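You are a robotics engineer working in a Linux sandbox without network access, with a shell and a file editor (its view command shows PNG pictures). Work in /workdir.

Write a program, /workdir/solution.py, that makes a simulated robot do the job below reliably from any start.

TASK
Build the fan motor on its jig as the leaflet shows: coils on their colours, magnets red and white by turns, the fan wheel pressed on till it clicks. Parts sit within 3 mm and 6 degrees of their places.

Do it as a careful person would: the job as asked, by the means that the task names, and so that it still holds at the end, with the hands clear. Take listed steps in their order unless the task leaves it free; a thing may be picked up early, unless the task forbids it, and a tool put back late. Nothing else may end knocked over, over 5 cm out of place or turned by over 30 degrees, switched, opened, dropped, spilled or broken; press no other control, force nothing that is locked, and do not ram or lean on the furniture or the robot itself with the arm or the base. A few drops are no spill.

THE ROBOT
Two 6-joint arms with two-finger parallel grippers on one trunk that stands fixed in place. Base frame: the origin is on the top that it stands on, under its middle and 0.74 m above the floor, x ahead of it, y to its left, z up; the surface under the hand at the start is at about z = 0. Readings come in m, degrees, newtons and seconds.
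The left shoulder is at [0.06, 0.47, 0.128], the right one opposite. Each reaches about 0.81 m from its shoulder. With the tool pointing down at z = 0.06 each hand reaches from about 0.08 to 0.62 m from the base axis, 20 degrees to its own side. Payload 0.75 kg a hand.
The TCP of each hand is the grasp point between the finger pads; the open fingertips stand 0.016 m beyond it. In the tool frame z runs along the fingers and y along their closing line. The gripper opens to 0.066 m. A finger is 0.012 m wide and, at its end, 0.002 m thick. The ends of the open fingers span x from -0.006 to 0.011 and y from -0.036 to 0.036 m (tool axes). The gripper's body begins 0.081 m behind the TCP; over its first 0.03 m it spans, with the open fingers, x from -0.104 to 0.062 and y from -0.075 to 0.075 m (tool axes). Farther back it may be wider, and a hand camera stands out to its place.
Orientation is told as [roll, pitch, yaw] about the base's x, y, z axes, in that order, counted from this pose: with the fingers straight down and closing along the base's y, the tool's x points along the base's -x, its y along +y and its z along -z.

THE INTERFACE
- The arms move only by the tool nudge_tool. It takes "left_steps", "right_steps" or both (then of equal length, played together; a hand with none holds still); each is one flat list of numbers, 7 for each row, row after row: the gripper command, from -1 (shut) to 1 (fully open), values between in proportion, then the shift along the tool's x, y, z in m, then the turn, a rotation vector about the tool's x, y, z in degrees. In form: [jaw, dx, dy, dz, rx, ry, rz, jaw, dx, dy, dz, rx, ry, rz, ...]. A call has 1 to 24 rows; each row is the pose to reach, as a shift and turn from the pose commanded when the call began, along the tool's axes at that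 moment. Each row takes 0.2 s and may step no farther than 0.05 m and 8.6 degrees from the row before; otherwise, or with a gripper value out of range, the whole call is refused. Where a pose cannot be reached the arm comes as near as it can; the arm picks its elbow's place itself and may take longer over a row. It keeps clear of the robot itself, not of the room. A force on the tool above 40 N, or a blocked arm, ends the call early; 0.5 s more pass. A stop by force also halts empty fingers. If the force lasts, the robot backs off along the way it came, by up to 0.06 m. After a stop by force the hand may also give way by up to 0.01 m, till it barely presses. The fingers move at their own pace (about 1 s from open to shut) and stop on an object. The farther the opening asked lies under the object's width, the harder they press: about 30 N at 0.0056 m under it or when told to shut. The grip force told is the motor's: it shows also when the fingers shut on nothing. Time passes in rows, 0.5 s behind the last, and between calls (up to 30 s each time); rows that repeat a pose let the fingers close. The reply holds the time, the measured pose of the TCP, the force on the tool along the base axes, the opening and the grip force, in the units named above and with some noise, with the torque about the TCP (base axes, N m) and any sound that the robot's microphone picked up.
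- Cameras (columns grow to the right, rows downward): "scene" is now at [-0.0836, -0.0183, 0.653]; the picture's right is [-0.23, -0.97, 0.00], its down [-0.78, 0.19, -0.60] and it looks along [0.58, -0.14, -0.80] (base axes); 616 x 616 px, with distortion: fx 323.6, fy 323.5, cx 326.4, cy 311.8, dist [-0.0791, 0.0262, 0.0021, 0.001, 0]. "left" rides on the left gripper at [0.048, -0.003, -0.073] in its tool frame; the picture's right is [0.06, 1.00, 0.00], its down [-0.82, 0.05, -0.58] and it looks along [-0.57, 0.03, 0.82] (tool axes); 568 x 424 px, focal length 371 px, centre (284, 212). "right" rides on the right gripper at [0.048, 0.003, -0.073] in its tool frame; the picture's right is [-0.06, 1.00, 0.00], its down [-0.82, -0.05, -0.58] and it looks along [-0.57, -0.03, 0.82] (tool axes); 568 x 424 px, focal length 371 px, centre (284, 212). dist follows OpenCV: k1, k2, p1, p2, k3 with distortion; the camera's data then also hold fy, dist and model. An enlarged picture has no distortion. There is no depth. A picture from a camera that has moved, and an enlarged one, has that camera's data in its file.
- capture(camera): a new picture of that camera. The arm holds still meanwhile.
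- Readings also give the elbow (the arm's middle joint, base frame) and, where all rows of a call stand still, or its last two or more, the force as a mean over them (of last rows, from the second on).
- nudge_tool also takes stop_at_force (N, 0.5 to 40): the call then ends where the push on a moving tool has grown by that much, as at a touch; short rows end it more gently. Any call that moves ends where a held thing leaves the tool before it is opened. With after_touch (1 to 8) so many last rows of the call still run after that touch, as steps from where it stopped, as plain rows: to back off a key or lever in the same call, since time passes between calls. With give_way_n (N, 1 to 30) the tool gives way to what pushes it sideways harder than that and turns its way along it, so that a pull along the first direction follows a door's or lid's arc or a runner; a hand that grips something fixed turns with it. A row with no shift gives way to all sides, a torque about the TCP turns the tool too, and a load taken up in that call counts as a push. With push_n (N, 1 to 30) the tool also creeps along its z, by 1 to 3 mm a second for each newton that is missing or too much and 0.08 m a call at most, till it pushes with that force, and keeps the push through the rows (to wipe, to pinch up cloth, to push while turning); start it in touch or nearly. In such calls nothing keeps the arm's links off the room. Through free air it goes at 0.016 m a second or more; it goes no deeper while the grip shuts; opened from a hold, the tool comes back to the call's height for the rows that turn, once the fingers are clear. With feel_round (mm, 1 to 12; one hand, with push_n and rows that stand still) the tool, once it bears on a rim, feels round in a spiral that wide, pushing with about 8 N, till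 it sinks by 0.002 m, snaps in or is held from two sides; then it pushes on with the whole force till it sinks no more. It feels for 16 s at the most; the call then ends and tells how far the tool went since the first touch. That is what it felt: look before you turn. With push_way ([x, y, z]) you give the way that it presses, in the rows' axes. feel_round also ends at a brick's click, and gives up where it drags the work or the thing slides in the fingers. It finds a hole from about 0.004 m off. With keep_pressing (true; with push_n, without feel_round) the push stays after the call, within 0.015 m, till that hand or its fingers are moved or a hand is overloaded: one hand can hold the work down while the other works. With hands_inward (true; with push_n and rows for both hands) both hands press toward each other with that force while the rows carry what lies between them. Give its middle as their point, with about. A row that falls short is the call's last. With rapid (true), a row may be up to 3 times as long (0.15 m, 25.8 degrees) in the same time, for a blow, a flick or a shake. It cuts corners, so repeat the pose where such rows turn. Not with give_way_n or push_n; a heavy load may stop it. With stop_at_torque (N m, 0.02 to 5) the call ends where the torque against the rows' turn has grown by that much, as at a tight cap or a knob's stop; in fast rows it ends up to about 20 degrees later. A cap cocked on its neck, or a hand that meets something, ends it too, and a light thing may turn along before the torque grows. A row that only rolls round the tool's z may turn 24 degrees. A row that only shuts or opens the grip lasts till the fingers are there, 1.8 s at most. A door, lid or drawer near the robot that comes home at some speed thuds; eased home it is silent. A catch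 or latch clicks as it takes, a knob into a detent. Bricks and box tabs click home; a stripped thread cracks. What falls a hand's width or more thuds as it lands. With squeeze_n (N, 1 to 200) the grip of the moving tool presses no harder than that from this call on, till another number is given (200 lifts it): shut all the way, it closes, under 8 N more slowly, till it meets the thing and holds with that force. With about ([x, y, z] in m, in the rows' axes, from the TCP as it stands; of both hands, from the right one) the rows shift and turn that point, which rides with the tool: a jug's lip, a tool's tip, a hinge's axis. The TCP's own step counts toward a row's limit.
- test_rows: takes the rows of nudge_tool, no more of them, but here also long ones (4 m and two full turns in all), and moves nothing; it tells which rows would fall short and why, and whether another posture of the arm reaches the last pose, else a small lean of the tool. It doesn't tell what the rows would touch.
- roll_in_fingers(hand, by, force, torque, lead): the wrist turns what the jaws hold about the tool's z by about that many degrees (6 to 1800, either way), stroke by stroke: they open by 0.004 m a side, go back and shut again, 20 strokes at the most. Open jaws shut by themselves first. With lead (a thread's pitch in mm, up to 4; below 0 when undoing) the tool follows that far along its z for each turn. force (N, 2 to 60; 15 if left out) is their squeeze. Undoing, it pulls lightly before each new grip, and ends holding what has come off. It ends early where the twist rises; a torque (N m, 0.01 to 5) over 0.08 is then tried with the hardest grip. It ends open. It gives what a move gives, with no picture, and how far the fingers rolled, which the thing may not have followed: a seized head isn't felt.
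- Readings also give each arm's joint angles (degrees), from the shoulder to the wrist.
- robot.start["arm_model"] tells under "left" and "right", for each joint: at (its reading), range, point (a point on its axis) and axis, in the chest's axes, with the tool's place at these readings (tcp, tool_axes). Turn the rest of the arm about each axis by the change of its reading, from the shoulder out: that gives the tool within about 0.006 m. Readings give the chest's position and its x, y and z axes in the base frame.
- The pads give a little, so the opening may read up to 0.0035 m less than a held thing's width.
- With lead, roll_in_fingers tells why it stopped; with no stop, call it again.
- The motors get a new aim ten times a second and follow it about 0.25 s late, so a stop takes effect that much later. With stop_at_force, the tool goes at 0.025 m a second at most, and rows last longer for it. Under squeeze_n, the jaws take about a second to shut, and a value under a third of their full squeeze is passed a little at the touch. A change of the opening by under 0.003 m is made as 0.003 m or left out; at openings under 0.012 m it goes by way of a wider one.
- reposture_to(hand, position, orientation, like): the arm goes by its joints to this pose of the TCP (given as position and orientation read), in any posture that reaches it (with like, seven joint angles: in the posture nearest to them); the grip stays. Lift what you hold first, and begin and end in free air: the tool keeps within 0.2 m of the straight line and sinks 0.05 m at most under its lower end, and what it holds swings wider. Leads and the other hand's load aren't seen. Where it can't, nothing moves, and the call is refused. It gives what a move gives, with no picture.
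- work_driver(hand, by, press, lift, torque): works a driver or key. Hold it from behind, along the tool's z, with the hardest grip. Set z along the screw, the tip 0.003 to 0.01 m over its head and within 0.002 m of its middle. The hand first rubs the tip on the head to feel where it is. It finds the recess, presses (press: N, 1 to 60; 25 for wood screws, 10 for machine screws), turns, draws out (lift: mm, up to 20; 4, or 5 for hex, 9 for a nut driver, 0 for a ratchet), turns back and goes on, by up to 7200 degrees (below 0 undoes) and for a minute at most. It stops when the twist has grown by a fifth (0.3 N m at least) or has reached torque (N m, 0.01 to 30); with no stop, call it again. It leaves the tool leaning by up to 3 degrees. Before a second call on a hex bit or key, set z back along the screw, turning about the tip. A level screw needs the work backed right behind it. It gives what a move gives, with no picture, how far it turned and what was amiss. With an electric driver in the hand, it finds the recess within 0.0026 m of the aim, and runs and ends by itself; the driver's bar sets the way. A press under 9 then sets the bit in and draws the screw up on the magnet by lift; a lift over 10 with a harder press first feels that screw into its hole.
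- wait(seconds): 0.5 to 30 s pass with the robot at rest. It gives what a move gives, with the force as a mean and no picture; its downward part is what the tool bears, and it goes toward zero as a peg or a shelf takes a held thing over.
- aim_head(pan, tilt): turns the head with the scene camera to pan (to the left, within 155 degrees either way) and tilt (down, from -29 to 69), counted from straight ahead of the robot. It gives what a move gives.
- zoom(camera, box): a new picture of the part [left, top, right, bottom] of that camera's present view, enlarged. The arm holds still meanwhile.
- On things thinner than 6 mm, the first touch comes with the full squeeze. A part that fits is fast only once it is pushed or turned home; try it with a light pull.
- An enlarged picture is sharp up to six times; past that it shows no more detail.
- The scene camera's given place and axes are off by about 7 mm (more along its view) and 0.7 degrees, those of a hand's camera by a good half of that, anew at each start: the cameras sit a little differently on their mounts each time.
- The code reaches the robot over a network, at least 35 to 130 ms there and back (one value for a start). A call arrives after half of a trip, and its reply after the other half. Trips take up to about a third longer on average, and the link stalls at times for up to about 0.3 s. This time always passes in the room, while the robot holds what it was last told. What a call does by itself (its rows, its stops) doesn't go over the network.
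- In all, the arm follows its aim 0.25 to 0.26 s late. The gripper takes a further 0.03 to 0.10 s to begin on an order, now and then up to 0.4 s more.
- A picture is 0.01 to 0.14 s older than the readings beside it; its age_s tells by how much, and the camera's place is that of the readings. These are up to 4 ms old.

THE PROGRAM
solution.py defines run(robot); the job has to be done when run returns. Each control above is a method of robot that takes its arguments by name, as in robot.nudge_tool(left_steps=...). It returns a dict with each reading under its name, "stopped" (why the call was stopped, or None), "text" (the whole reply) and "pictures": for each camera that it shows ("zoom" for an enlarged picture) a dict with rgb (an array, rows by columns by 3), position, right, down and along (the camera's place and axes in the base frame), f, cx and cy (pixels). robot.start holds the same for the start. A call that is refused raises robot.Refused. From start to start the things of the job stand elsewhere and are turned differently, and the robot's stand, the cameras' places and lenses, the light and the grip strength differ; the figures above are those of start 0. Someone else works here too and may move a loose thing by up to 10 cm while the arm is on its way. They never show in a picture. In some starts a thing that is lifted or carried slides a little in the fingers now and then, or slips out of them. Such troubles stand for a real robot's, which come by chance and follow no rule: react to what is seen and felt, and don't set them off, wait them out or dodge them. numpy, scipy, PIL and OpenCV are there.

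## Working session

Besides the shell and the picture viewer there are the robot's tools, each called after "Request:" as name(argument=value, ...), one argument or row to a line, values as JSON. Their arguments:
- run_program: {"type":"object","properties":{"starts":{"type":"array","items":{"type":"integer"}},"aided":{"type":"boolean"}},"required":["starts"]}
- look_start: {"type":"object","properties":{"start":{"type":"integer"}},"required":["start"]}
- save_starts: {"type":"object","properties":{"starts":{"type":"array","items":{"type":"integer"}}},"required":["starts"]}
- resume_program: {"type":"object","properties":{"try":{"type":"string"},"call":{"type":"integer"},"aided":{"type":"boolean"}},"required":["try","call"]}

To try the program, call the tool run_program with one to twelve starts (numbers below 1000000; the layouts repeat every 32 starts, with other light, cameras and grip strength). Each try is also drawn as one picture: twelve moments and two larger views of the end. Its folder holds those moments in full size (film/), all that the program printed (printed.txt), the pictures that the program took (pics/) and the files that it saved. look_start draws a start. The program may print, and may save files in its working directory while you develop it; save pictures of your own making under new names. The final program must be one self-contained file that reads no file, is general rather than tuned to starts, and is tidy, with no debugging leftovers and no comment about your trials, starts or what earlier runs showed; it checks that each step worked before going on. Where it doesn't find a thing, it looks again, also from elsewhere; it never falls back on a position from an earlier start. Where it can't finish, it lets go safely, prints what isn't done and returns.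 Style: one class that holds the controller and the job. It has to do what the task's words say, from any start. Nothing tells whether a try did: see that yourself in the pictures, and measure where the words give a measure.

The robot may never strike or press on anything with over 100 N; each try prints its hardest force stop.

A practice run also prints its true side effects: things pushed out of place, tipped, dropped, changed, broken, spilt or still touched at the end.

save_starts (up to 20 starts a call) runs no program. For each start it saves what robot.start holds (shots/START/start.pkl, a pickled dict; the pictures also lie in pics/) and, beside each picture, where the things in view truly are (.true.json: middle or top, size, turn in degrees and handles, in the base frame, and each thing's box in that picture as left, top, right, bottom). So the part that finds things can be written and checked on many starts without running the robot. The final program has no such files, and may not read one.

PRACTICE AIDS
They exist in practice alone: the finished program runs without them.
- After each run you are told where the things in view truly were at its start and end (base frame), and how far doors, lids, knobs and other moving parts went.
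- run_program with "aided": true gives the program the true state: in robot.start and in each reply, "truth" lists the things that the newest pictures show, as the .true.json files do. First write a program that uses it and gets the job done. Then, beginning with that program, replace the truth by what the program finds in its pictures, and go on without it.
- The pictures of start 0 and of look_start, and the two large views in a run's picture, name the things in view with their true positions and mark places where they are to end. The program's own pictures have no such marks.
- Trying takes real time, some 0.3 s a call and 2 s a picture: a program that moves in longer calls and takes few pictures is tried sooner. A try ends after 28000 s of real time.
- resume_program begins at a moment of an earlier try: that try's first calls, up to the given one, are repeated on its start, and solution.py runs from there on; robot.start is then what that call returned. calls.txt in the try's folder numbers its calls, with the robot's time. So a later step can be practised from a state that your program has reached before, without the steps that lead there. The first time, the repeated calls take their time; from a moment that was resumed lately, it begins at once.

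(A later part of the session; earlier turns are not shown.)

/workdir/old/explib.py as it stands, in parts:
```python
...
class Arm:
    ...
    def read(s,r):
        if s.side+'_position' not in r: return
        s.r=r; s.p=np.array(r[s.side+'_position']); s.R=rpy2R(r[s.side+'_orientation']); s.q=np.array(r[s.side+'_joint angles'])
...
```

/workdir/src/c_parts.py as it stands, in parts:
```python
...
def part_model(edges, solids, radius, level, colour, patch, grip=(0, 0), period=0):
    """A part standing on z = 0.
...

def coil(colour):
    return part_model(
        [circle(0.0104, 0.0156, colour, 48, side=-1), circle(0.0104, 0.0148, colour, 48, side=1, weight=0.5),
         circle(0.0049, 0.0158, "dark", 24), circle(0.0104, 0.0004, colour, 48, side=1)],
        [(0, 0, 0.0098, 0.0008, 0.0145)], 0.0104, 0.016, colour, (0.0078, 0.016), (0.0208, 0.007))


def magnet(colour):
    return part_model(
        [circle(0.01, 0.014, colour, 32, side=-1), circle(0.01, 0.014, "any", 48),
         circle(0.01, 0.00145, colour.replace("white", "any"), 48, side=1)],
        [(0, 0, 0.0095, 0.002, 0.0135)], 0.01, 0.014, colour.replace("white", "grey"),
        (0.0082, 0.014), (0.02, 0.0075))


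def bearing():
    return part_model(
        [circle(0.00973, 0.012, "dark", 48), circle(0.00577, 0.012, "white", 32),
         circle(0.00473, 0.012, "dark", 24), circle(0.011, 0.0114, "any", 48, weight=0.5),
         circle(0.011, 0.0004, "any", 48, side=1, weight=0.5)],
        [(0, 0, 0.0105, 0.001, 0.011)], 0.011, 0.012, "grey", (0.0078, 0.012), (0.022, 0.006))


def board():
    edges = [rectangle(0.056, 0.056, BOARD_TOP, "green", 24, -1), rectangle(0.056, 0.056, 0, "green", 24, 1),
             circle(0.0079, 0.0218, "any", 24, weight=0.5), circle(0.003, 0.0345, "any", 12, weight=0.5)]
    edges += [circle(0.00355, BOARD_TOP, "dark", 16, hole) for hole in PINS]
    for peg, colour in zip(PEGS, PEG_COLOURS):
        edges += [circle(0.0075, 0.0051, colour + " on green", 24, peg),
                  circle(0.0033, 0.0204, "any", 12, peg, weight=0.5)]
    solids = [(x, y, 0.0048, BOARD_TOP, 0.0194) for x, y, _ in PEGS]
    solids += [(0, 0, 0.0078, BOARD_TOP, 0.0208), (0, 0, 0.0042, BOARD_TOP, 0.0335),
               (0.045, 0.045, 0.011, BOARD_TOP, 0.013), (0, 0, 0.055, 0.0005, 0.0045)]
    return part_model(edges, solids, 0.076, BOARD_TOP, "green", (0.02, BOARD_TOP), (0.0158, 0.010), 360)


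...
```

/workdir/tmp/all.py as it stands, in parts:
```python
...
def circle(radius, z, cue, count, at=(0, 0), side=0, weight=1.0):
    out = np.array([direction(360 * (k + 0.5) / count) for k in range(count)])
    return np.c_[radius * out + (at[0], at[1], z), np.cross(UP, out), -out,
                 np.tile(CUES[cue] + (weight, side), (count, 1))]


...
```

```bash
cd /workdir; cat src/g_job.py; cat tail.py
```

```text
    # ------------------------------------------------------------ handling

    def viewpoint(self, arm, tool, back):
        """A pose drawn back from a tool pose, from which the camera sees that place well."""
        T = tool @ pose((0.28 * back, 0, -back))
        return shifted(T, max(0, self.safe_height(arm) - apply(T, TIP)[2]) * UP)

    def approach(self, plan):
        """Goes over the part and finds it and its neighbours with the hand's camera."""
        arm, part = plan.arm, plan.part
        arm.opening = part.model.width + PICK_ROOM
        grip = grip_pose(part.model, part.T, plan.pick, plan.lean)
        self.travel(arm, self.viewpoint(arm, grip, 0.06 if part.model.small else 0.09))
        view = self.look(arm)
        if not self.locate_loose(arm, view, part, roughly=True):
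            raise RuntimeError(f"the {part.kind} is not where it was seen")
        self.locate_neighbours(view, part)

    def pick(self, plan):
        """Grips the part after a close look and lifts it."""
        arm, part, model = plan.arm, plan.part, plan.part.model
        grip = grip_pose(model, part.T, plan.pick, plan.lean)
        self.move(arm, shifted(grip, (model.height - model.grip + 0.01) * UP))
        if not self.locate_loose(arm, self.look(arm), part, roughly=False):
            raise RuntimeError(f"the {part.kind} is no longer in its place")
        grip = grip_pose(model, part.T, plan.pick, plan.lean)
        self.failed_grips.append(grip)
        self.settle(arm, grip, 0.001, 0.0012, pace=0.01)
        in_hand = inv(self.tool(arm)) @ part.T
        self.open_to(arm, 0)
        if abs(arm.gap - model.width) > 0.005:
            self.open_to(arm, model.width + PICK_ROOM)
            raise RuntimeError(f"the fingers missed the {part.kind}")
        self.failed_grips.pop()
        self.loose = [other for other in self.loose if other is not part]
        arm.held = part
        arm.in_hand = arm.as_gripped = shifted(in_hand, (0, -apply(in_hand, model.grip * UP)[1], 0))
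        self.rise(arm, part.T[2, 3] + model.grip + 0.03)
        self.locate_held(arm, self.look(arm))

    def lower(self, arm, seat, floor=0.0):
        """Goes down in short steps to floor above the seat, or till stopped; the height reached."""
        height, stalls = self.miss(arm, seat)[2], 0
        while height > floor + 0.0012 and stalls < 2:
            aim = max(height - 0.0045, floor - 0.001) - 0.002 * stalls
            self.move(arm, shifted(seat, aim * UP), pace=0.002, free=False)
            before, height = height, self.miss(arm, seat)[2]
            stalls = stalls + 1 if height > before - 0.001 else 0
        return height

    def let_go(self, arm):
        """Opens a little, lifts the fingers off the part and draws back to see it."""
        part, tool = arm.held, self.tool(arm)
        part.T, arm.held = tool @ arm.in_hand, None
        self.open_to(arm, arm.gap + RELEASE_ROOM + 0.001)
        self.move(arm, shifted(tool, (part.model.height - part.model.grip + 0.012) * UP), pace=0.008)
        arm.opening = MAX_GAP
        self.move(arm, self.viewpoint(arm, tool, 0.05))

    def set_down(self, arm, T):
        """Stands the held part on the bench at T."""
        part = arm.held
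        self.travel(arm, shifted(T @ inv(arm.in_hand), 0.02 * UP))
        self.locate_held(arm, self.look(arm))
        self.settle(arm, shifted(T @ inv(arm.in_hand), 0.004 * UP), 0.002, 0.002)
        self.lower(arm, T @ inv(arm.in_hand), -0.001)
        self.loose.append(part)
        self.let_go(arm)
        part.T = upright(*part.T[:2, 3], 0, yaw_of(part.T))

    def put(self, plan, step):
        """Lines the held part up over its seat, lowers it in and lets go."""
        arm, part, base = plan.arm, plan.part, self.base_of(step)
        yaw = yaw_of(part.T) + plan.place - plan.pick

        def goal(height):
            seat = base.T @ step.seat
            turn = wrapped(yaw - yaw_of(seat))
            turn -= wrapped(turn, part.model.period) if part.model.period else 0
            return seat @ upright(0, 0, height, turn) @ inv(arm.in_hand)

        self.travel(arm, goal(step.depth + 0.02))
        for height in (0.006, 0.002):
            view = self.look(arm)
            self.locate_held(arm, view)
            if not self.locate_built(arm, view, base) and base is not self.built[0]:
                self.locate_built(arm, view, self.built[0])
            self.settle(arm, goal(step.depth + height), 0.0007, 0.0015)
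        for aside in TRIES:
            seat = shifted(goal(0), aside)
            self.settle(arm, shifted(seat, (step.depth + 0.002) * UP), 0.0007, 0.0015)
            if self.lower(arm, seat, plan.lift) < max(plan.lift + 0.0015, step.depth - 0.004):
                return self.let_go(arm)
            self.rise(arm, apply(seat, TIP)[2] + step.depth + 0.005)
        raise RuntimeError(f"the {part.kind} does not go into its place")

    def seated(self, arm, part, step):
        """Looks whether the part sits in its seat, and notes where it is."""
        view, base = self.look(arm), self.base_of(step)
        seat = base.T @ step.seat
        turn = wrapped(yaw_of(inv(seat) @ part.T), part.model.period) if part.model.period else 0
        part.T, part.step = seat @ upright(0, 0, 0, turn), step
        self.built.append(part)
        self.locate_built(arm, view, base)
        found = lock(view, part.model, part.T, spread(0.002, 0.002, 3, 3), 0.004, self.around(arm, part))
        off = inv(base.T @ step.seat) @ found.T
        if not part.model.small:
            part.T = found.T
        return found.score > 0.45 and norm(off[:3, 3]) < 0.0025 and tilt_of(off) < 5

    def turn_true(self, arm, thing, heading, lean):
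        """Turns the rotor on its bearing back to the angle that the leaflet shows."""
        model = thing.model
        for _ in range(3):
            turn = wrapped(yaw_of(self.base_of(thing.step).T) - yaw_of(thing.T), model.period)
            if abs(turn) < 1.5:
                return
            arm.opening = model.width + 0.008
            raised = shifted(thing.T, 0.005 * UP)
            self.move(arm, shifted(grip_pose(model, raised, heading, lean), 0.015 * UP))
            self.settle(arm, grip_pose(model, raised, heading, lean), 0.0007, 0.0015)
            self.open_to(arm, 0)
            arm.held, arm.in_hand = thing, inv(self.tool(arm)) @ thing.T
            self.move(arm, thing.T @ upright(0, 0, 0, turn) @ inv(arm.in_hand), free=False)
            self.let_go(arm)
            thing.T = self.base_of(thing.step).T @ thing.step.seat
            self.locate_built(arm, self.look(arm), thing)

    def press(self, arm, part, heading, lean):
        """Presses straight down on the part's middle with shut fingers, ever harder, till it clicks."""
        axes = tool_axes(heading, lean)
        touch = pose(apply(part.T, part.model.height * UP) - axes @ TIP, axes)
        self.travel(arm, shifted(touch, 0.02 * UP))
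        self.open_to(arm, 0)
        self.settle(arm, shifted(touch, 0.003 * UP), 0.001, 0.0015)
        self.lower(arm, touch, -0.002)
        q, start = arm.q, inverse(arm.side, arm.command)
        try:
            for force in (6, 12, 18, 24, 30, 35, 64):
                if not self.clicked:
                    self.send(arm, [forward(arm.side, start + give(arm.side, q, -force * UP))] * 3)
            self.send(arm, [forward(arm.side, start)])
            self.move(arm, shifted(touch, 0.02 * UP))
        except RuntimeError:
            self.draw_back(arm)
        arm.opening = MAX_GAP
        self.move(arm, self.viewpoint(arm, touch, 0.04))

    # ------------------------------------------------------------ the job

    def steps_left(self):
        return [step for step in STEPS if all(thing.step is not step for thing in self.built)]

    def base_of(self, step):
        return next(thing for thing in self.built if thing.kind == step.base)

    def study(self, arm, thing, heading, lean, back=0.08):
        """Looks at a part of the build with the empty hand, which calibrates the arm there."""
        axes = tool_axes(heading, lean)
        arm.opening = MAX_GAP
        self.travel(arm, self.viewpoint(arm, pose(apply(thing.T, thing.model.height * UP) - axes @ TIP, axes), back))
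        return self.locate_built(arm, self.look(arm), thing)

    def prepare(self):
        self.survey()
        jig = self.built[0]
        for arm in self.arms:
            self.calibrate_camera(arm)
            outward = bearing_of(jig.T[:3, 3] - SHOULDER[arm.side])
            for turn, lean, back in ((0, 10, 0.14), (60, 0, 0.1), (-60, 0, 0.1)):
                reachable = norm(jig.T[:2, 3] - SHOULDER[arm.side][:2]) < 0.55
                self.study(arm, jig, outward + turn * (1 if reachable else 0.4), lean if reachable else 22, back)

    def fetch(self, plan, goal, depth=0.0):
        """Picks the part up, by another plan if the close look shows this one to be crowded."""
        part = plan.part

        def crowded():
            return self.grips(plan.arm, part, part.T, [plan.pick], plan.lean, PICK_ROOM)[0, 0]

        expected = crowded()
        self.approach(plan)
        if crowded() > expected + 1.5:
            plan = self.plan(part, goal, depth)
            if plan.cost == np.inf:
                raise RuntimeError(f"no hand gets at the {part.kind}")
            self.approach(plan)
        self.pick(plan)
        return plan

    def choose(self, step):
        """The plan for a step; a part that no single grip suits is first set down elsewhere."""
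        goal = self.base_of(step).T @ step.seat
        parts = [part for part in self.loose if part.kind == step.kind]
        if not parts:
            raise RuntimeError(f"no {step.kind} is to be seen")
        plan = min((self.plan(part, goal, step.depth) for part in parts), key=lambda plan: plan.cost)
        if plan.cost > 12:
            stop = self.stopover(plan.part, goal, step.depth)
            first = self.plan(plan.part, stop.T) if stop.cost < plan.cost - 5 else NS(cost=np.inf)
            if first.cost < np.inf:
                first = self.fetch(first, stop.T)
                self.set_down(first.arm, upright(*stop.T[:2, 3], 0, yaw_of(first.part.T) + first.place - first.pick))
                plan = self.plan(plan.part, goal, step.depth)
        if plan.cost == np.inf:
            raise RuntimeError(f"no hand gets the {step.kind} to its place")
        return plan

    def do_step(self, step):
        base, plan = self.base_of(step), self.choose(step)
        if not plan.part.model.small:
            self.study(plan.arm, base, plan.place, plan.lean, 0.04)
        if step is STEPS[-1]:
            self.turn_true(plan.arm, base, plan.place, plan.lean)
        plan = self.fetch(plan, base.T @ step.seat, step.depth)
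        self.put(plan, step)
        self.seated(plan.arm, plan.part, step)
        if step is STEPS[-1]:
            self.clicked = False
            self.press(plan.arm, plan.part, plan.place, plan.lean)

    def put_aside(self, arm):
        """Stands the held part on a free place nearby."""
        part = arm.held
        here = self.tool(arm) @ arm.in_hand
        options = []
        for spot in self.free_spots(part, here[:2, 3]):
            for turn in range(-90, 91, 15):
                T = upright(*spot, 0, yaw_of(here) + turn)
                tool = T @ inv(arm.in_hand)
                options.append((self.strain(arm, tool) + self.crowding(
                    arm, tool, hand_points(arm.gap + RELEASE_ROOM), self.obstacles(part), np.inf), T))
        self.set_down(arm, min(options, key=lambda option: option[0])[1])

    def free_hands(self):
        """After trouble: lifts the hands clear and sets down what they hold."""
        for arm in self.arms:
            if arm.held and arm.gap < arm.held.model.width - 0.007:
                arm.held = None
            if not arm.parked:
                self.draw_back(arm)
            if arm.held:
                self.put_aside(arm)

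    def build(self):
        self.prepare()
        failures = 0
        while self.steps_left() and failures < 4:
            try:
                if failures:
                    self.free_hands()
                    self.survey()
                self.do_step(self.steps_left()[0])
                failures = 0
            except (RuntimeError, self.robot.Refused) as trouble:
                print(f"Trying again, because {trouble}.")
                failures += 1
        for arm in self.arms:
            self.park(arm)


def run(robot):
    FanMotorBuilder(robot).build()


# ================= development only
import pickle as _pk, time as _time, traceback as _tb
_LOG=[]; _B=FanMotorBuilder; _t0=_time.time(); _N=[0]
def _f(x,k=1e3,n=1): return '['+' '.join('%.*f'%(n,v*k) for v in np.ravel(x))+']'
_TXT=open('log.txt','w',buffering=1)
def _say(*a): _print('#%d'%_N[0],*a,file=_TXT)
class _Robot:
    def __init__(s,r): s._r=r; s.start=r.start; s.Refused=r.Refused
    def __getattr__(s,name):
        def call(**k):
            r=getattr(s._r,name)(**k); _N[0]+=1
            extra=[l for l in r['text'].split('\n') if not l.startswith(('clock','left_','right_','chest','head','stops so far')) and 'joints allow' not in l] if name not in('capture','zoom') and r['text']!='every row is in reach' else []
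            if extra or r.get('stopped'): _say('  TEXT',name,r.get('stopped'),extra)
            if 'truth' in r: s.truth=r['truth']
            s.last=r if 'left_force' in r else getattr(s,'last',None)
            return r
        return call
_view_of=view_of
def view_of(p):
    v=_view_of(p); v.rgb=np.asarray(p['rgb']); v.call=_N[0]; return v
_lock=lock; _JPG={}
def lock(view,model,expected,covariance,span,others=(),turns=(0,)):
    r=_lock(view,model,expected,covariance,span,others,turns)
    name=lambda m:next((k for k,v in MODELS.items() if v is m),'fingers')
    if view.call not in _JPG: _JPG[view.call]=cv2.imencode('.jpg',view.rgb,[cv2.IMWRITE_JPEG_QUALITY,97,cv2.IMWRITE_JPEG_SAMPLING_FACTOR,cv2.IMWRITE_JPEG_SAMPLING_FACTOR_444])[1]
    _LOG.append(dict(call=view.call,kind=name(model),VT=view.T.copy(),f=view.f,centre=view.centre,clear=np.packbits(view.clear),expected=expected,cov=covariance,span=span,turns=turns,T=r.T,score=r.score,
                     others=[(name(o.model),o.T) for o in others],who=_WHO[0],model=model if name(model)=='fingers' else None))
    d=difference(r.T,expected); _say('   lock',_WHO[0],name(model),'s%.2f n%d'%(r.score,r.count),_f(d[:3]),_f(d[3:],57.3))
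    return r
_WHO=['']
def _wrap(name,after=None,before=None):
    f=getattr(_B,name)
    def g(s,*a,**k):
        if before: before(s,*a,**k)
        old=_WHO[0]; _WHO[0]=name if name!='locate' else old; n=_N[0]
        try: r=f(s,*a,**k)
        finally: _WHO[0]=old
        if after: after(s,r,_N[0]-n,*a,**k)
        return r
    setattr(_B,name,g)
for _n in('locate_loose','locate_built','locate_held','calibrate_camera'): _wrap(_n)
_wrap('survey',lambda s,r,n,*a,**k:_say('survey missing',r,[(t.kind,_f(t.T[:2,3],n=0),int(yaw_of(t.T))) for t in s.built[:1]+s.loose]))
_wrap('settle',lambda s,r,n,arm,goal,*a,**k:_say('   settle',n,_f(s.miss(arm,goal))))
_wrap('lower',lambda s,r,n,arm,seat,floor:_say('   lower',n,'floor %.0f'%(floor*1e3),_f(s.miss(arm,seat)),'F',s.robot.last[arm.side+'_force']))
_wrap('open_to',lambda s,r,n,arm,o:_say('   gap %.1f -> %.1f'%(o*1e3,arm.gap*1e3)))
_wrap('pick',before=lambda s,p:_say('PICK',p.part.kind,p.arm.side,_f(p.part.T[:3,3],n=0),'cost %.1f lean %d pick %d place %d lift %.0f t=%d'%(p.cost,p.lean,p.pick,p.place,p.lift*1e3,_time.time()-_t0)))
def _truth(s,part):
    t=[t for t in getattr(s.robot,'truth',[]) if part.kind.split()[-1] in t['name'] and norm(np.subtract(t['centre'][:2],part.T[:2,3]))<.02+.02*(not part.model.small)]
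    return [(x['centre'],x.get('foot_top_z'),x.get('yaw'),x.get('tilt')) for x in t]
_wrap('seated',lambda s,r,n,arm,part,*a:_say('SEATED' if r else 'NOT SEATED',part.kind,_f(part.T[:3,3]),int(yaw_of(part.T)),_truth(s,part)))
_STATES=[]; _RESUME=None
def _save(s,*a):
    for t in s.loose+s.built: t.model=None; t.step=t.step and [x is t.step for x in STEPS].index(True)+1
    _STATES.append((_N[0],len(s.built),_pk.dumps({k:v for k,v in vars(s).items() if k not in('robot','prepare')})))
    for t in s.loose+s.built: t.model=MODELS[t.kind]; t.step=t.step and STEPS[t.step-1]
_wrap('do_step',before=_save)
_wrap('press',lambda s,r,n,arm,part,*a:_say('PRESSED',s.clicked,n,_truth(s,part)))
_wrap('turn_true',lambda s,r,n,arm,t,*a:_say('TURNED',n,'%.1f'%yaw_of(t.T),_truth(s,t)))
_wrap('set_down',before=lambda s,arm,T:_say('SETDOWN',arm.held.kind,_f(T[:2,3],n=0)))
_wrap('free_hands',before=lambda s:_say('FREE_HANDS',[(a.side,a.held and a.held.kind,round(a.gap*1e3,1)) for a in s.arms]))
_print=print
def print(*a,**k):
    _print(*a,**k)
    if 'file' not in k: _say('PRINT',*a)
def run(robot):
    if _RESUME:
        b=_B.__new__(_B); b.robot=_Robot(robot); vars(b).update(_pk.loads(_RESUME[2])); _N[0]=_RESUME[0]
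        for t in b.loose+b.built: t.model=MODELS[t.kind]; t.step=t.step and STEPS[t.step-1]
        b.prepare=lambda:None
    else: b=_B(_Robot(robot))
    try: b.build()
    except Exception: print(_tb.format_exc()[-400:]); _say(_tb.format_exc())
    finally:
        _pk.dump((_LOG,_JPG),open('log.pkl','wb')); _pk.dump(_STATES,open('states.pkl','wb'))
        for a in b.arms: _say(a.side,'cal',_f(a.calibration[:8],1),_f(a.calibration[8:14]),'bias',_f(a.bias,1,2))
        _TXT.flush(); T=open('log.txt').read(); print('t=%d'%(_time.time()-_t0),'built',len(b.built),'clicked',b.clicked,'notseated',T.count('NOT SEATED'),'setdown',T.count('SETDOWN'))
```

```bash
cd /workdir; cat dev.py resume.py rep.py crop.py show.py; cat tmp/r6.py; ls runs | tail; ls runs/024*/ | head -30
```

```text
import glob,json,pickle,sys,time,os
open('/workdir/tmp/all.py','w').write(''.join(open(_f).read() for _f in sorted(glob.glob('/workdir/src/[a-y]_*.py')))); exec(compile(open('/workdir/tmp/all.py').read(),'/workdir/tmp/all.py','exec'))
from montage import montage
np.set_printoptions(suppress=True,linewidth=200,precision=2,floatmode='fixed',sign=' ')
def loadpic(path):
    d=json.load(open(path[:-4]+'.json')); d['rgb']=cv2.imread(path)[...,::-1].copy(); return d
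def mkview(p):
    v=view_of(p); v.rgb=np.asarray(p['rgb']); return v
def darkblind(v):
    m=(v.image.max(2)<30)&(v.image.max(2)-v.image.min(2)<8)
    m=cv2.morphologyEx(m.astype(np.uint8),cv2.MORPH_OPEN,np.ones((25,25),np.uint8)); v.clear[cv2.dilate(m,np.ones((13,13),np.uint8))>0]=0; return v
def draw(v,model,T,others=(),scale=1,img=None):
    im=np.ascontiguousarray(cv2.resize(v.rgb[...,::-1],None,fx=scale,fy=scale,interpolation=cv2.INTER_CUBIC)) if img is None else img
    E=exposed(v,model,T,others)
    if len(E): E=E[in_picture(v,apply(T,E[:,PLACE]))]
    if len(E)==0: return im
    f,n,w=find_edges(v,E,T,2); uv=project(v,apply(T,E[:,PLACE])); r=((f-uv)*n).sum(1)
    for p,ri,wi in zip(uv,r,w): cv2.circle(im,tuple(int(x) for x in np.round(((p+.5)*scale-.5)*4)),3,(0,255,0) if abs(ri)<1 and wi>.3 else (255,0,255),-1,cv2.LINE_AA,2)
    return im
def ortho(v,T,z,half,cell):
    s=np.arange(-half,half,cell)+cell/2; P=np.dstack(np.broadcast_arrays(-s[:,None],-s[None,:],z))
    return np.ascontiguousarray(cv2.remap(v.rgb,project(v,apply(T,P)).astype(np.float32),None,cv2.INTER_CUBIC)[...,::-1])
def refine(model,obs,fixed=(),rounds=3,reach=3,sig=2.0):
    """obs: list of NS(view,T,expected,cov,others). Per edge group: inward and z offset (mm)."""
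    from scipy.optimize import least_squares
    from scipy.sparse import lil_matrix
    E0=np.c_[model.edges,np.zeros(len(model.edges))]
    key=np.round(np.c_[E0[:,2]*1e3,E0[:,CUE],E0[:,WEIGHT],E0[:,SIDE],np.abs(E0[:,TANGENT][:,0])==1,np.abs(E0[:,TANGENT][:,1])==1],2)
    keys,g=np.unique(key,axis=0,return_inverse=True); E0[:,14]=g.ravel(); G=len(keys); x=np.zeros((G,2))
    def moved(E,x):
        E=E.copy(); k=E[:,14].astype(int); E[:,PLACE]+=1e-3*(-x[k,:1]*E[:,INWARD]+x[k,1:]*UP); return E
    for rd in range(rounds):
        m=NS(**{**vars(model),'edges':moved(E0,x)}); H=np.zeros((2*G,2*G)); b=np.zeros(2*G); st=np.zeros((G,3))
        for o in obs:
            r=fit(o.view,m,o.T,o.expected,o.cov,o.others,(reach+2,reach)); o.T=r.T; o.score=r.score
            E=exposed(o.view,m,o.T,o.others); E=E[in_picture(o.view,apply(o.T,E[:,PLACE]))]
            f,n,w=find_edges(o.view,E,o.T,reach); P=apply(o.T,E[:,PLACE]); miss=((f-project(o.view,P))*n).sum(1); q=apply(inv(o.view.T),P)
            S=(np.c_[n,-(n*q[:,:2]).sum(1)/q[:,2]]*o.view.f/q[:,2:])@o.view.T[:3,:3].T; Jp=np.c_[S,np.cross(P-o.T[:3,3],S)]
            k=E[:,14].astype(int); Jx=np.zeros((len(E),2*G)); i=np.arange(len(E))
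            Jx[i,2*k]=-(S*(E[:,INWARD]@o.T[:3,:3].T)).sum(1)*1e-3; Jx[i,2*k+1]=S@o.T[:3,2]*1e-3
            ww=w/(1+(miss/(1.0 if rd<rounds-1 else .5))**2); A=Jp.T@(Jp*ww[:,None])+inv(o.cov); B=Jx.T@(Jp*ww[:,None])
            H+=Jx.T@(Jx*ww[:,None])-B@np.linalg.solve(A,B.T); b+=Jx.T@(ww*miss)-B@np.linalg.solve(A,Jp.T@(ww*miss)-inv(o.cov)@difference(o.T,o.expected))
            np.add.at(st,k,np.c_[np.ones(len(E)),w*(abs(miss)<1),w])
        pr=np.ones((G,2))/sig**2
        for k,j in fixed: pr[k,j]=1e9
        H+=np.diag(pr.ravel()); x+=np.linalg.solve(H,b-(pr*x).ravel()).reshape(G,2)
    sd=np.sqrt(np.diag(inv(H))).reshape(G,2)
    for k in range(G): print(k,keys[k],'out,dz',x[k],'sd',sd[k],'n %d match %.2f strength %.2f'%(st[k,0],st[k,1]/max(1,st[k,0]),st[k,2]/max(1,st[k,0])))
    return NS(**{**vars(model),'edges':moved(E0,x)})
def loadlog(run):
    d=glob.glob(f'/workdir/runs/{run}*')[0]; L,J=pickle.load(open(d+'/log.pkl','rb')); out=[]
    for e in L:
        rgb=cv2.imdecode(J[e['call']],1); v=NS(rgb=rgb,image=None,T=e['VT'],f=e['f'],centre=e['centre'],clear=np.unpackbits(e['clear'])[:rgb.shape[0]*rgb.shape[1]].reshape(rgb.shape[:2]))
        out.append(NS(**{**e,'view':v,'model':e['model'] or MODELS[e['kind']],'others':[NS(model=MODELS[k],T=T) for k,T in e['others']]}))
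    return out
def ready(e):
    if e.view.image is None: e.view.image=cv2.GaussianBlur(e.view.rgb.astype(np.float32),(0,0),.7)
    return e
def show(L,calls,cols=3,scale=.75,out='/workdir/tmp/m.png'):
    ims=[]
    for c in calls:
        im=None
        for e in L:
            if e.call==c: im=draw(ready(e).view,e.model,e.T,e.others,img=im); v=e.view
        if im is None: continue
        cv2.drawContours(im,cv2.findContours(v.clear,cv2.RETR_LIST,cv2.CHAIN_APPROX_SIMPLE)[0],-1,(255,200,0),1)
        cv2.putText(im,str(c),(5,415),0,.7,(255,255,255),2); ims.append(im)
    if os.path.exists(out): os.remove(out)
    montage(ims,cols,out,scale)
import sys,glob,pickle,os
# resume.py RUN NBUILT [extra.py]: dev build that goes on from the state with NBUILT things built
d=glob.glob(f"/workdir/runs/{sys.argv[1]}*")[0]
st=[s for s in pickle.load(open(d+"/states.pkl","rb")) if s[1]==int(sys.argv[2])][0]
open("/workdir/tmp/res.py","w").write("_RESUME=%r\n"%(st,)+(open(sys.argv[3]).read() if len(sys.argv)>3 else ""))
os.system("/workdir/build.sh dev tmp/res.py"); print("try",os.path.basename(d),"call",st[0])
import sys,glob,re
# rep.py RUN: the unusual lines of each log
for d in sorted(glob.glob(f'/workdir/runs/{sys.argv[1]}*')):
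    print('==',d.split('/')[-1])
    try: L=open(d+'/log.txt').read().split('\n')
    except Exception: continue
    lowers=0
    for i,l in enumerate(L):
        m=re.search(r'lock (\w*) (.*) s([\d.]+) n(\d+) \[(.*?)\] \[(.*?)\]',l); show=False
        if 'PICK' in l: lowers=0; show=float(re.search(r'cost ([\d.]+)',l)[1])>10
        if ' lower ' in l: lowers+=1; show=lowers>1 and 'floor -2' not in l
        if any(k in l for k in('PRINT','NOT SEATED','SETDOWN','FREE_HANDS','PRESSED','TURNED','Traceback')): show=True
        if 'TEXT' in l and 'test_rows' not in l and "['heard: snap']" not in l: show=True
        if 'survey missing' in l and 'missing []' not in l: show=True
        if m and m[1]=='locate_held' and (float(m[3])<.5 or max(abs(float(x)) for x in m[5].split())>2.5 or max(abs(float(x)) for x in m[6].split())>5): show=True
        if m and m[1]=='locate_loose' and float(m[3])<.6: show=True
        if ' settle ' in l and int(l.split()[2])>=10: show=True
        if show: print(l[:int(sys.argv[2]) if len(sys.argv)>2 else 150])
exec(open('/workdir/dev.py').read())
# crop.py RUN:call[:kindword] ... : close-ups of logged fits (expected pose = blue dots)
ims=[]; cache={}
for a in sys.argv[1:]:
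    run,c,*k=a.split(':'); L=cache.setdefault(run,None) or loadlog(run); cache[run]=L
    e=ready([e for e in L if e.call==int(c) and (k[0] in e.kind if k else e.model.small)][-1]); S=3
    im=draw(e.view,e.model,e.T,e.others,scale=S)
    for p in project(e.view,apply(e.expected,exposed(e.view,e.model,e.expected)[:,PLACE])): cv2.circle(im,tuple(int((x+.5)*S) for x in p),1,(255,128,0),-1)
    cv2.drawContours(im,[x*S for x in cv2.findContours(e.view.clear,cv2.RETR_LIST,cv2.CHAIN_APPROX_SIMPLE)[0]],-1,(0,200,255),1)
    c0=(project(e.view,apply(e.expected,(0,0,.008)))*S).astype(int)+900; r=int(S*e.view.f*(e.model.radius+.011)/norm(e.view.T[:3,3]-e.T[:3,3]))
    im=cv2.resize(cv2.copyMakeBorder(im,900,900,900,900,0)[c0[1]-r:c0[1]+r,c0[0]-r:c0[0]+r],(330,330),interpolation=cv2.INTER_AREA); cv2.putText(im,a[-14:],(3,322),0,.5,(255,255,255),1); ims.append(im)
montage(ims,4,'/workdir/tmp/m.png',1)
exec(open('/workdir/dev.py').read())
show(loadlog(sys.argv[1]),[int(x) for x in sys.argv[2:]])
exec(open('dev.py').read())
res={}
for run in ('023_start0','023_start1','024_start2','024_start4','024_start5','024_start6'):
    L=loadlog(run)
    for e in L:
        if e.who=='locate_held' and e.model.small:
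            ready(e); v=NS(**{**vars(e.view),'clear':np.ones_like(e.view.clear)})
            r=lock(v,e.model,e.expected,e.cov,e.span); d=difference(r.T,e.expected)
            dc=e.view.T[:3,:3].T@(apply(r.T,(0,0,.01))-apply(e.expected,(0,0,.01)))*1e3
            res.setdefault(e.kind,[]).append(np.r_[r.score,dc,np.degrees(norm(d[3:5]))])
            if r.score<.6 or norm(dc)>2.2: print(run,e.call,e.kind,'%.2f'%r.score,d[:3]*1e3,d[3:5]*57.3)
            e.view.image=None
for k,v in res.items(): v=np.array(v); print(k,len(v),'median',np.median(v,0),'mad',1.48*np.median(abs(v-np.median(v,0)),0),'min score %.2f'%v[:,0].min())
019_start3
020_start3
021_start3
022_start3
023_start0
023_start1
024_start2
024_start4
024_start5
024_start6
runs/024_start2/:
calls.txt
film
film.png
log.pkl
log.txt
pics
printed.txt
solution.py
states.pkl

runs/024_start4/:
calls.txt
film
film.png
log.pkl
log.txt
pics
printed.txt
solution.py
states.pkl

runs/024_start5/:
calls.txt
film
film.png
log.pkl
log.txt
pics
printed.txt
```

View /workdir/runs/024_start5/film.png

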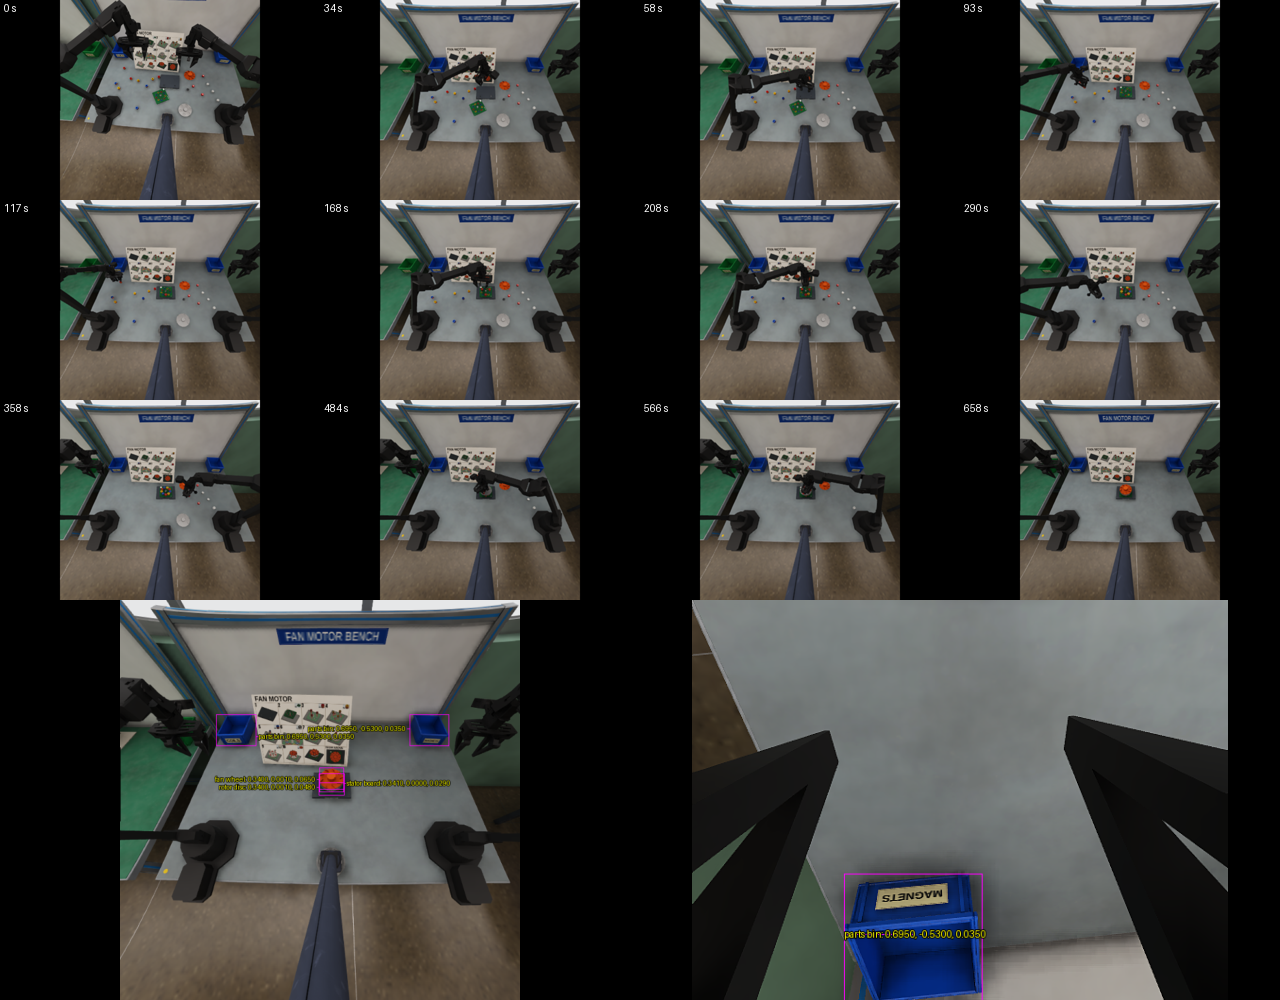

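```bash
cd /workdir; python3 rep.py 024 170; sed -n 1,60p runs/024_start5/log.txt | cut -c1-170
```

```text
== 024_start2
#540    lock locate_held white magnet s0.57 n32 [-1.2 -2.9 -3.3] [3.0 -1.6 0.0]
#567    lock locate_held white magnet s0.75 n42 [-0.9 -4.1 0.6] [-5.5 0.3 -0.2]
#578    lower 2 floor 0 [1.1 -0.1 0.9] F [1.7, 1.0, 2.6]
#585 TURNED 0 1.7 [([0.34, 0.001, 0.048], [0.035, 0.062], -148.0, 0)]
#621 PRESSED True 12 []
#622 PRINT t=610 built 20 clicked True notseated 0 setdown 0
== 024_start4
#79    lock locate_held red coil s0.89 n58 [-0.4 -3.0 -1.2] [0.3 -0.4 0.0]
#83    lock locate_held red coil s0.90 n59 [-0.4 -3.1 -1.1] [0.5 -0.6 -0.0]
#199    lock locate_loose yellow coil s0.03 n2 [0.3 -3.5 -0.2] [0.5 0.2 0.1]
#199 PRINT Trying again, because the yellow coil is no longer in its place.
#199 FREE_HANDS [('left', None, 32.7), ('right', None, 65.6)]
#546    lock locate_held white magnet s0.59 n35 [-2.5 -3.5 -1.5] [0.9 -0.3 -0.0]
#559    lower 3 floor 0 [-0.3 1.3 1.7] F [-1.1, -1.0, 11.5]
#565    lower 3 floor 0 [0.6 0.1 1.8] F [-0.9, -1.6, 11.2]
#572    lower 3 floor 0 [0.4 0.8 1.5] F [0.6, 0.1, 12.4]
#577    lower 3 floor 0 [0.6 0.9 1.6] F [-0.5, -0.4, 12.9]
#584    lower 3 floor 0 [0.3 0.3 1.8] F [-1.2, -2.3, 10.7]
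#591    lower 3 floor 0 [-0.6 0.2 1.9] F [-1.5, -1.1, 13.0]
#597    lower 2 floor 0 [-0.4 -0.4 0.7] F [-0.5, -0.3, 9.3]
#621    lock locate_held white magnet s0.60 n35 [-3.0 -2.7 -1.3] [1.3 -1.1 0.0]
#634    lower 4 floor 0 [0.7 0.6 2.2] F [-0.1, -0.2, 10.1]
#641    lower 3 floor 0 [0.7 0.3 2.2] F [0.7, 0.5, 9.1]
#647    lower 3 floor 0 [0.5 0.4 2.2] F [0.6, -0.1, 12.2]
#653    lower 4 floor 0 [0.7 1.0 2.0] F [1.8, 1.5, 11.9]
#659    lower 3 floor 0 [0.1 0.3 1.8] F [1.6, 2.0, 9.7]
#666    lower 3 floor 0 [0.1 0.6 2.2] F [-0.5, 1.0, 11.5]
#670    lower 2 floor 0 [-0.3 -0.2 -0.8] F [-0.1, 0.2, 2.3]
#677 TURNED 0 1.0 [([0.341, -0.099, 0.048], [0.035, 0.062], 151.0, 0)]
#717 PRESSED True 13 []
#718 PRINT t=829 built 20 clicked True notseated 0 setdown 0
== 024_start5
#313    lock locate_held blue coil s0.65 n40 [0.1 -0.5 -0.4] [5.5 -0.6 -0.0]
#370   TEXT nudge_tool stopped in row 6 (right hand): the held thing left the tool; the commanded pose is now the measured one ['stopped in row 6 (right hand): the held t
#370 PRINT Trying again, because the right arm was stopped: stopped in row 6 (right hand): the held thing left the tool; the commanded pose is now the measured one.
#370 FREE_HANDS [('left', None, 65.7), ('right', 'rotor disc', 0.0)]
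#448    lower 3 floor 0 [0.6 0.1 -1.6] F [-0.6, -1.6, 1.2]
#604 TURNED 8 -0.4 [([0.34, 0.0, 0.048], [0.035, 0.062], -150.0, 0)]
#645 PRESSED True 14 []
#646 PRINT t=658 built 20 clicked True notseated 0 setdown 0
== 024_start6
#556    lock locate_held white magnet s0.47 n26 [-3.0 -2.7 -2.1] [0.8 2.9 -0.0]
#578    lock locate_held white magnet s0.44 n24 [2.5 3.1 4.0] [1.0 0.3 0.1]
#590 TURNED 0 -0.3 [([0.289, -0.05, 0.048], [0.035, 0.062], -31.0, 0)]
#630 PRESSED True 13 []
#631 PRINT t=622 built 20 clicked True notseated 0 setdown 0
#12 survey missing [] [('jig', '[332 3]', 0), ('stator board', '[188 67]', -62), ('rotor disc', '[83 -130]', 14), ('fan wheel', '[415 -178]', 11), ('red magnet', '[224 -2
#14    gap 26.0 -> 26.0
#15    lock calibrate_camera fingers s1.00 n103 [1.5 -1.6 -8.4] [0.0 -0.1 0.4]
#16    gap 60.0 -> 60.1
#17    lock calibrate_camera fingers s0.99 n102 [-0.1 0.0 0.4] [-0.0 0.1 -0.1]
#19    lock locate_built jig s0.92 n185 [8.0 -2.6 -0.7] [0.4 -0.7 -0.9]
#21    lock locate_built jig s0.95 n153 [-1.2 -1.1 -0.4] [-0.2 0.3 -0.2]
#23    lock locate_built jig s0.92 n170 [1.3 0.7 0.4] [-0.1 0.1 -0.0]
#26    gap 26.0 -> 26.0
#27    lock calibrate_camera fingers s1.00 n103 [0.8 -2.9 0.9] [0.3 0.1 -0.2]
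#28    gap 60.0 -> 60.1
#29    lock calibrate_camera fingers s0.99 n102 [-0.1 -0.0 0.4] [0.1 0.1 0.1]
#31    lock locate_built jig s0.91 n178 [16.0 -9.5 -3.1] [-2.6 -2.6 2.3]
#33    lock locate_built jig s0.90 n161 [0.4 0.3 -0.2] [-0.0 -0.2 0.0]
#35    lock locate_built jig s0.96 n146 [-1.7 0.1 -0.1] [-0.0 -0.1 0.0]
#39    lock locate_built jig s0.87 n125 [-0.2 -0.0 -0.4] [0.0 -0.0 0.0]
#41    lock locate_loose stator board s0.93 n263 [-2.6 2.6 -1.1] [0.1 -0.1 0.0]
#41 PICK stator board left [185 70 -0] cost 0.3 lean 8 pick -90 place -27 lift 0 t=56
#43    lock locate_loose stator board s0.94 n167 [-0.0 0.3 -0.0] [0.0 -0.1 -0.0]
#44    settle 1 [-0.0 0.1 0.4]
#45    gap 0.0 -> 15.1
#47    lock locate_held stator board s0.90 n128 [0.1 -0.9 1.3] [-0.5 -0.3 0.2]
#51    lock locate_held stator board s0.92 n131 [0.8 -0.4 1.3] [-0.0 -0.5 0.2]
#51    lock locate_built jig s0.52 n25 [-0.2 0.1 0.0] [0.0 -0.0 0.0]
#52    settle 1 [-0.2 -0.6 0.3]
#53    lock locate_held stator board s0.95 n136 [0.8 -0.4 1.3] [0.0 -0.6 0.2]
#53    lock locate_built jig s0.76 n26 [-0.1 0.1 -0.0] [0.0 -0.0 -0.0]
#54    settle 1 [-0.5 -0.1 -0.2]
#54    settle 0 [-0.5 -0.1 -0.2]
#57    lower 3 floor 0 [0.3 -0.5 -0.1] F [1.5, -2.4, 1.5]
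#58    gap 21.1 -> 21.1
#61    lock locate_built jig s0.86 n134 [-0.1 -0.2 0.1] [-0.0 0.1 0.0]
#61    lock seated stator board s0.96 n287 [0.1 -0.3 -0.1] [0.0 -0.1 -0.1]
#61 SEATED stator board [332.6 2.2 11.9] 0 [([0.34, 0.0, 0.029], [0.012, 0.047], -90.0, 0)]
#66    lock locate_loose red coil s0.99 n79 [-0.7 0.9 0.1] [-0.2 0.0 0.0]
#66 PICK red coil left [339 358 0] cost 0.1 lean 0 pick -20 place -70 lift 0 t=75
#68    lock locate_loose red coil s0.93 n72 [-0.2 0.4 0.0] [-0.1 -0.5 -0.0]
#69    settle 1 [-0.1 -0.6 0.0]
#70    gap 0.0 -> 19.2
#72    lock locate_held red coil s0.76 n46 [1.2 -0.3 1.4] [1.6 -1.0 -0.0]
#76    lock locate_held red coil s0.74 n45 [0.3 -0.7 -0.1] [0.3 -0.1 -0.0]
#76    lock locate_built stator board s0.95 n159 [0.3 0.1 -0.2] [0.0 0.1 0.0]
#77    settle 1 [-0.6 0.1 0.1]
#78    lock locate_held red coil s0.76 n47 [0.3 -0.7 -0.0] [-0.3 -0.3 0.0]
#78    lock locate_built stator board s0.96 n140 [0.0 -0.1 0.2] [-0.0 0.0 -0.0]
#79    settle 1 [-0.1 0.0 0.2]
#79    settle 0 [-0.1 0.0 0.2]
#85    lower 6 floor 0 [0.4 -0.3 0.9] F [0.1, -0.3, 1.5]
#86    gap 25.0 -> 25.1
#89    lock locate_built stator board s0.95 n208 [0.2 -0.3 0.2] [-0.0 -0.0 -0.0]
#89    lock seated red coil s0.93 n74 [0.4 0.2 0.8] [-0.6 0.1 -0.0]
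#89 SEATED red coil [294.6 2.3 16.8] 0 [([0.303, -0.001, 0.025], [0.017, 0.033], -142.0, 0)]
#93    lock locate_loose red coil s0.97 n77 [1.2 3.2 -0.2] [0.5 -0.2 -0.0]
#93 PICK red coil left [460 456 -0] cost 2.2 lean 15 pick 0 place -30 lift 3 t=100
#95    lock locate_loose red coil s0.87 n69 [0.4 -0.1 -0.1] [0.1 -0.9 -0.0]
#96    settle 1 [0.6 -0.7 -0.2]
#97    gap 0.0 -> 19.5
#99    lock locate_held red coil s0.86 n56 [0.3 -0.0 0.4] [-0.2 -0.9 -0.0]
#103    lock locate_held red coil s0.71 n46 [0.0 -0.1 0.7] [-1.0 -0.5 0.0]
#103    lock locate_built stator board s0.96 n107 [0.1 -0.1 -0.4] [0.0 0.1 0.0]
```

```bash
cd /workdir; grep -n -E "^#(35[0-9]|36[0-9]|37[0-9]|38[0-9]|39[0-5]) " runs/024_start5/log.txt | cut -c1-260; sed -n 364,373p runs/024_start5/calls.txt | cut -c1-200; grep -h -E "snap|PRESSED" runs/02[34]*/log.txt | cut -c1-100
```

```text
216:#352    lower 5 floor 0 [0.8 -0.1 0.1] F [1.0, -0.5, 1.2]
217:#353    gap 26.9 -> 26.7
218:#356    lock locate_built stator board s0.92 n108 [0.3 0.1 0.0] [0.0 0.0 0.0]
219:#356    lock seated bearing s0.78 n107 [0.6 -0.3 -1.4] [-0.7 -1.4 -0.0]
220:#356 SEATED bearing [332.6 2.2 34.9] 0 [([0.341, 0.0, 0.041], [0.035, 0.047], -27.0, 0)]
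221:#359    lock locate_built stator board s0.92 n102 [-0.2 -0.0 -0.1] [0.0 0.0 0.0]
222:#361    lock locate_loose rotor disc s0.88 n192 [-1.9 -4.2 -0.6] [0.1 -0.0 -0.2]
223:#361 PICK rotor disc right [80 -134 -0] cost 0.2 lean 8 pick 80 place 64 lift 0 t=333
224:#363    lock locate_loose rotor disc s0.79 n136 [-0.3 0.1 0.1] [0.1 -0.1 0.1]
225:#365    settle 2 [-0.2 -0.3 -0.7]
226:#366    gap 0.0 -> 28.8
227:#368    lock locate_held rotor disc s0.76 n99 [-0.0 -0.4 -0.9] [-0.0 -0.1 -0.1]
228:#370   TEXT nudge_tool stopped in row 6 (right hand): the held thing left the tool; the commanded pose is now the measured one ['stopped in row 6 (right hand): the held thing left the tool; the commanded pose is now the measured one']
229:#370 PRINT Trying again, because the right arm was stopped: stopped in row 6 (right hand): the held thing left the tool; the commanded pose is now the measured one.
230:#370 FREE_HANDS [('left', None, 65.7), ('right', 'rotor disc', 0.0)]
231:#383 survey missing [] [('jig', '[332 3]', 0), ('rotor disc', '[165 -88]', 10), ('fan wheel', '[415 -178]', 9), ('red magnet', '[224 -276]', 0), ('red magnet', '[298 -203]', 0), ('red magnet', '[416 -301]', 0), ('white magnet', '[329 -332]', 0), ('white ma
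232:#386    lock locate_built stator board s0.91 n103 [0.2 -0.0 0.0] [-0.0 0.0 -0.1]
233:#388    lock locate_loose rotor disc s0.90 n201 [-2.4 -3.7 -0.0] [0.1 -0.1 -0.2]
234:#388 PICK rotor disc right [163 -91 -0] cost 0.2 lean 8 pick 70 place 58 lift 0 t=361
235:#390    lock locate_loose rotor disc s0.84 n148 [-0.3 0.4 -0.1] [0.0 -0.1 -0.1]
236:#393    settle 3 [0.1 -0.5 -0.5]
237:#394    gap 0.0 -> 28.8
364 380.5 s nudge_tool
365 381.3 s nudge_tool
366 382.5 s nudge_tool
367 383.7 s nudge_tool
368 383.8 s capture
369 385.1 s nudge_tool
370 387.3 s nudge_tool
371 388.2 s reposture_to
372 389.0 s nudge_tool
373 391.2 s reposture_to
#693   TEXT nudge_tool None ['heard: snap']
#696 PRESSED True 15 []
#669   TEXT nudge_tool None ['heard: snap']
#672 PRESSED True 13 []
#618   TEXT nudge_tool None ['heard: snap']
#621 PRESSED True 12 []
#714   TEXT nudge_tool None ['heard: snap']
#717 PRESSED True 13 []
#642   TEXT nudge_tool None ['heard: snap']
#645 PRESSED True 14 []
#627   TEXT nudge_tool None ['heard: snap']
#630 PRESSED True 13 []
```

```bash
cd /workdir; python3 - <<'E'
import re
p='src/c_parts.py'; s=open(p).read()
a=s.index('def coil(colour)'); b=s.index('def board()')
s=s[:a]+'''def coil(colour):
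    return part_model(
        [circle(0.0103, 0.01555, colour, 48, side=-1), circle(0.0104, 0.01435, colour, 48, side=1, weight=0.5),
         circle(0.00497, 0.01535, "dark", 24), circle(0.0106, 0.0003, colour, 48, side=1)],
        [(0, 0, 0.0098, 0.001, 0.014)], 0.0104, 0.0155, colour, (0.0078, 0.0155), (0.0208, 0.007))


def magnet(colour):
    return part_model(
        [circle(0.0098, 0.0141, colour, 32, side=-1), circle(0.0098, 0.0141, "any", 48, side=-1),
         circle(0.00995, 0.0138, "any", 48, side=1),
         circle(0.01, 0.0012, colour.replace("white", "any"), 48, side=1)],
        [(0, 0, 0.0093, 0.002, 0.013)], 0.01, 0.014, colour.replace("white", "grey"),
        (0.0082, 0.014), (0.02, 0.0075))


def bearing():
    return part_model(
        [circle(0.0096, 0.012, "dark", 48), circle(0.00574, 0.012, "white", 32),
         circle(0.0046, 0.012, "dark", 24), circle(0.0108, 0.0118, "any", 48, weight=0.5),
         circle(0.0107, 0.0007, "any", 48, side=1, weight=0.5)],
        [(0, 0, 0.0102, 0.0013, 0.011)], 0.011, 0.012, "grey", (0.0078, 0.012), (0.022, 0.006))


'''+s[b:]
open(p,'w').write(s)
E
python3 tmp/r6.py 2>&1 | tail -40
```

```text
023_start0 410 bearing 0.67 [ 4.02 -1.12  1.65] [ 0.81 -0.23]
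023_start0 633 white magnet 0.56 [-0.27 -0.03 -0.29] [ 0.30 -0.79]
023_start1 391 bearing 0.56 [ 0.79  0.36  0.16] [ 1.22 -1.34]
023_start1 394 bearing 0.58 [ 0.76  0.48  0.06] [ 2.26 -0.10]
023_start1 396 bearing 0.57 [ 0.78  0.55 -0.04] [ 2.24 -0.37]
023_start1 541 white magnet 0.75 [ 0.74  0.12  1.97] [-1.45  1.65]
023_start1 546 white magnet 0.81 [ 0.86  0.28  2.14] [ 1.00 -0.58]
023_start1 577 white magnet 0.49 [-0.12 -1.49 -1.23] [ 3.79 -3.52]
024_start2 357 bearing 0.53 [-0.07 -1.19  1.31] [-1.78  1.41]
024_start2 360 bearing 0.62 [ 0.01 -0.28  3.30] [ 0.04 -0.17]
024_start2 365 bearing 0.58 [ 1.76 -1.54  1.05] [-1.15 -3.22]
024_start2 451 red magnet 0.91 [ 0.67  1.51  1.44] [-2.45  0.80]
024_start2 455 red magnet 0.91 [ 0.67  1.54  1.37] [-2.22  0.90]
024_start2 458 red magnet 0.91 [ 0.63  1.55  1.40] [-2.18  1.07]
024_start2 559 white magnet 0.76 [-1.29 -1.18 -1.87] [-0.32  0.61]
024_start2 567 white magnet 0.71 [-0.64 -1.80 -1.34] [-0.61  0.22]
024_start4 75 red coil 0.79 [-0.41 -2.55 -1.34] [-0.19  0.03]
024_start4 79 red coil 0.86 [-0.44 -2.98 -1.05] [-0.60 -0.12]
024_start4 83 red coil 0.87 [-0.42 -2.99 -0.96] [-0.30 -0.29]
024_start4 381 bearing 0.55 [-0.32 -1.10 -0.96] [ 1.41  1.22]
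024_start4 384 bearing 0.55 [-0.78 -0.50 -1.26] [ 2.97  0.45]
024_start4 386 bearing 0.55 [-0.57 -0.86 -1.11] [ 1.41 -1.06]
024_start5 340 bearing 0.58 [ 0.91  0.98 -0.46] [ 0.54 -1.94]
024_start6 381 bearing 0.54 [ 0.15  1.44  0.57] [ 1.66  0.07]
024_start6 384 bearing 0.58 [ 0.87  1.41  0.13] [ 0.96 -0.67]
024_start6 390 bearing 0.59 [ 1.03  1.18  0.21] [ 0.12 -0.68]
024_start6 437 red magnet 0.89 [ 0.97  2.05  1.11] [-1.93  0.77]
024_start6 441 red magnet 0.86 [ 1.50  2.08  1.46] [ 1.44 -1.38]
024_start6 446 red magnet 0.83 [ 1.39  1.92  1.55] [ 1.14 -0.73]
024_start6 492 red magnet 0.83 [ 1.02  0.82  1.69] [-2.23  1.48]
024_start6 496 red magnet 0.89 [ 0.91  1.09  1.56] [-2.00  1.39]
024_start6 498 red magnet 0.88 [ 0.89  1.10  2.08] [ 0.82 -0.79]
024_start6 524 white magnet 0.87 [ 0.27  0.32  2.26] [ 0.70 -0.81]
024_start6 530 white magnet 0.75 [ 0.36  0.31  2.27] [ 0.45 -0.99]
red coil 54 median [ 0.83  0.02  0.25 -0.18  0.53] mad [ 0.05  0.13  0.55  0.48  0.35] min score 0.73
yellow coil 54 median [ 0.89  0.03 -0.17 -0.16  0.58] mad [ 0.04  0.10  0.73  0.43  0.34] min score 0.80
blue coil 54 median [ 0.87  0.07  0.17 -0.09  0.59] mad [ 0.05  0.11  0.72  0.71  0.28] min score 0.68
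bearing 18 median [ 0.58  0.03  1.24  0.27  1.79] mad [ 0.05  0.29  1.19  0.57  0.82] min score 0.53
red magnet 54 median [ 0.89 -0.05  0.74  0.01  2.43] mad [ 0.03  0.09  1.10  0.50  0.81] min score 0.82
white magnet 56 median [ 0.78 -0.11  0.72 -0.05  2.10] mad [ 0.06  0.17  1.23  0.69  1.80] min score 0.49
```

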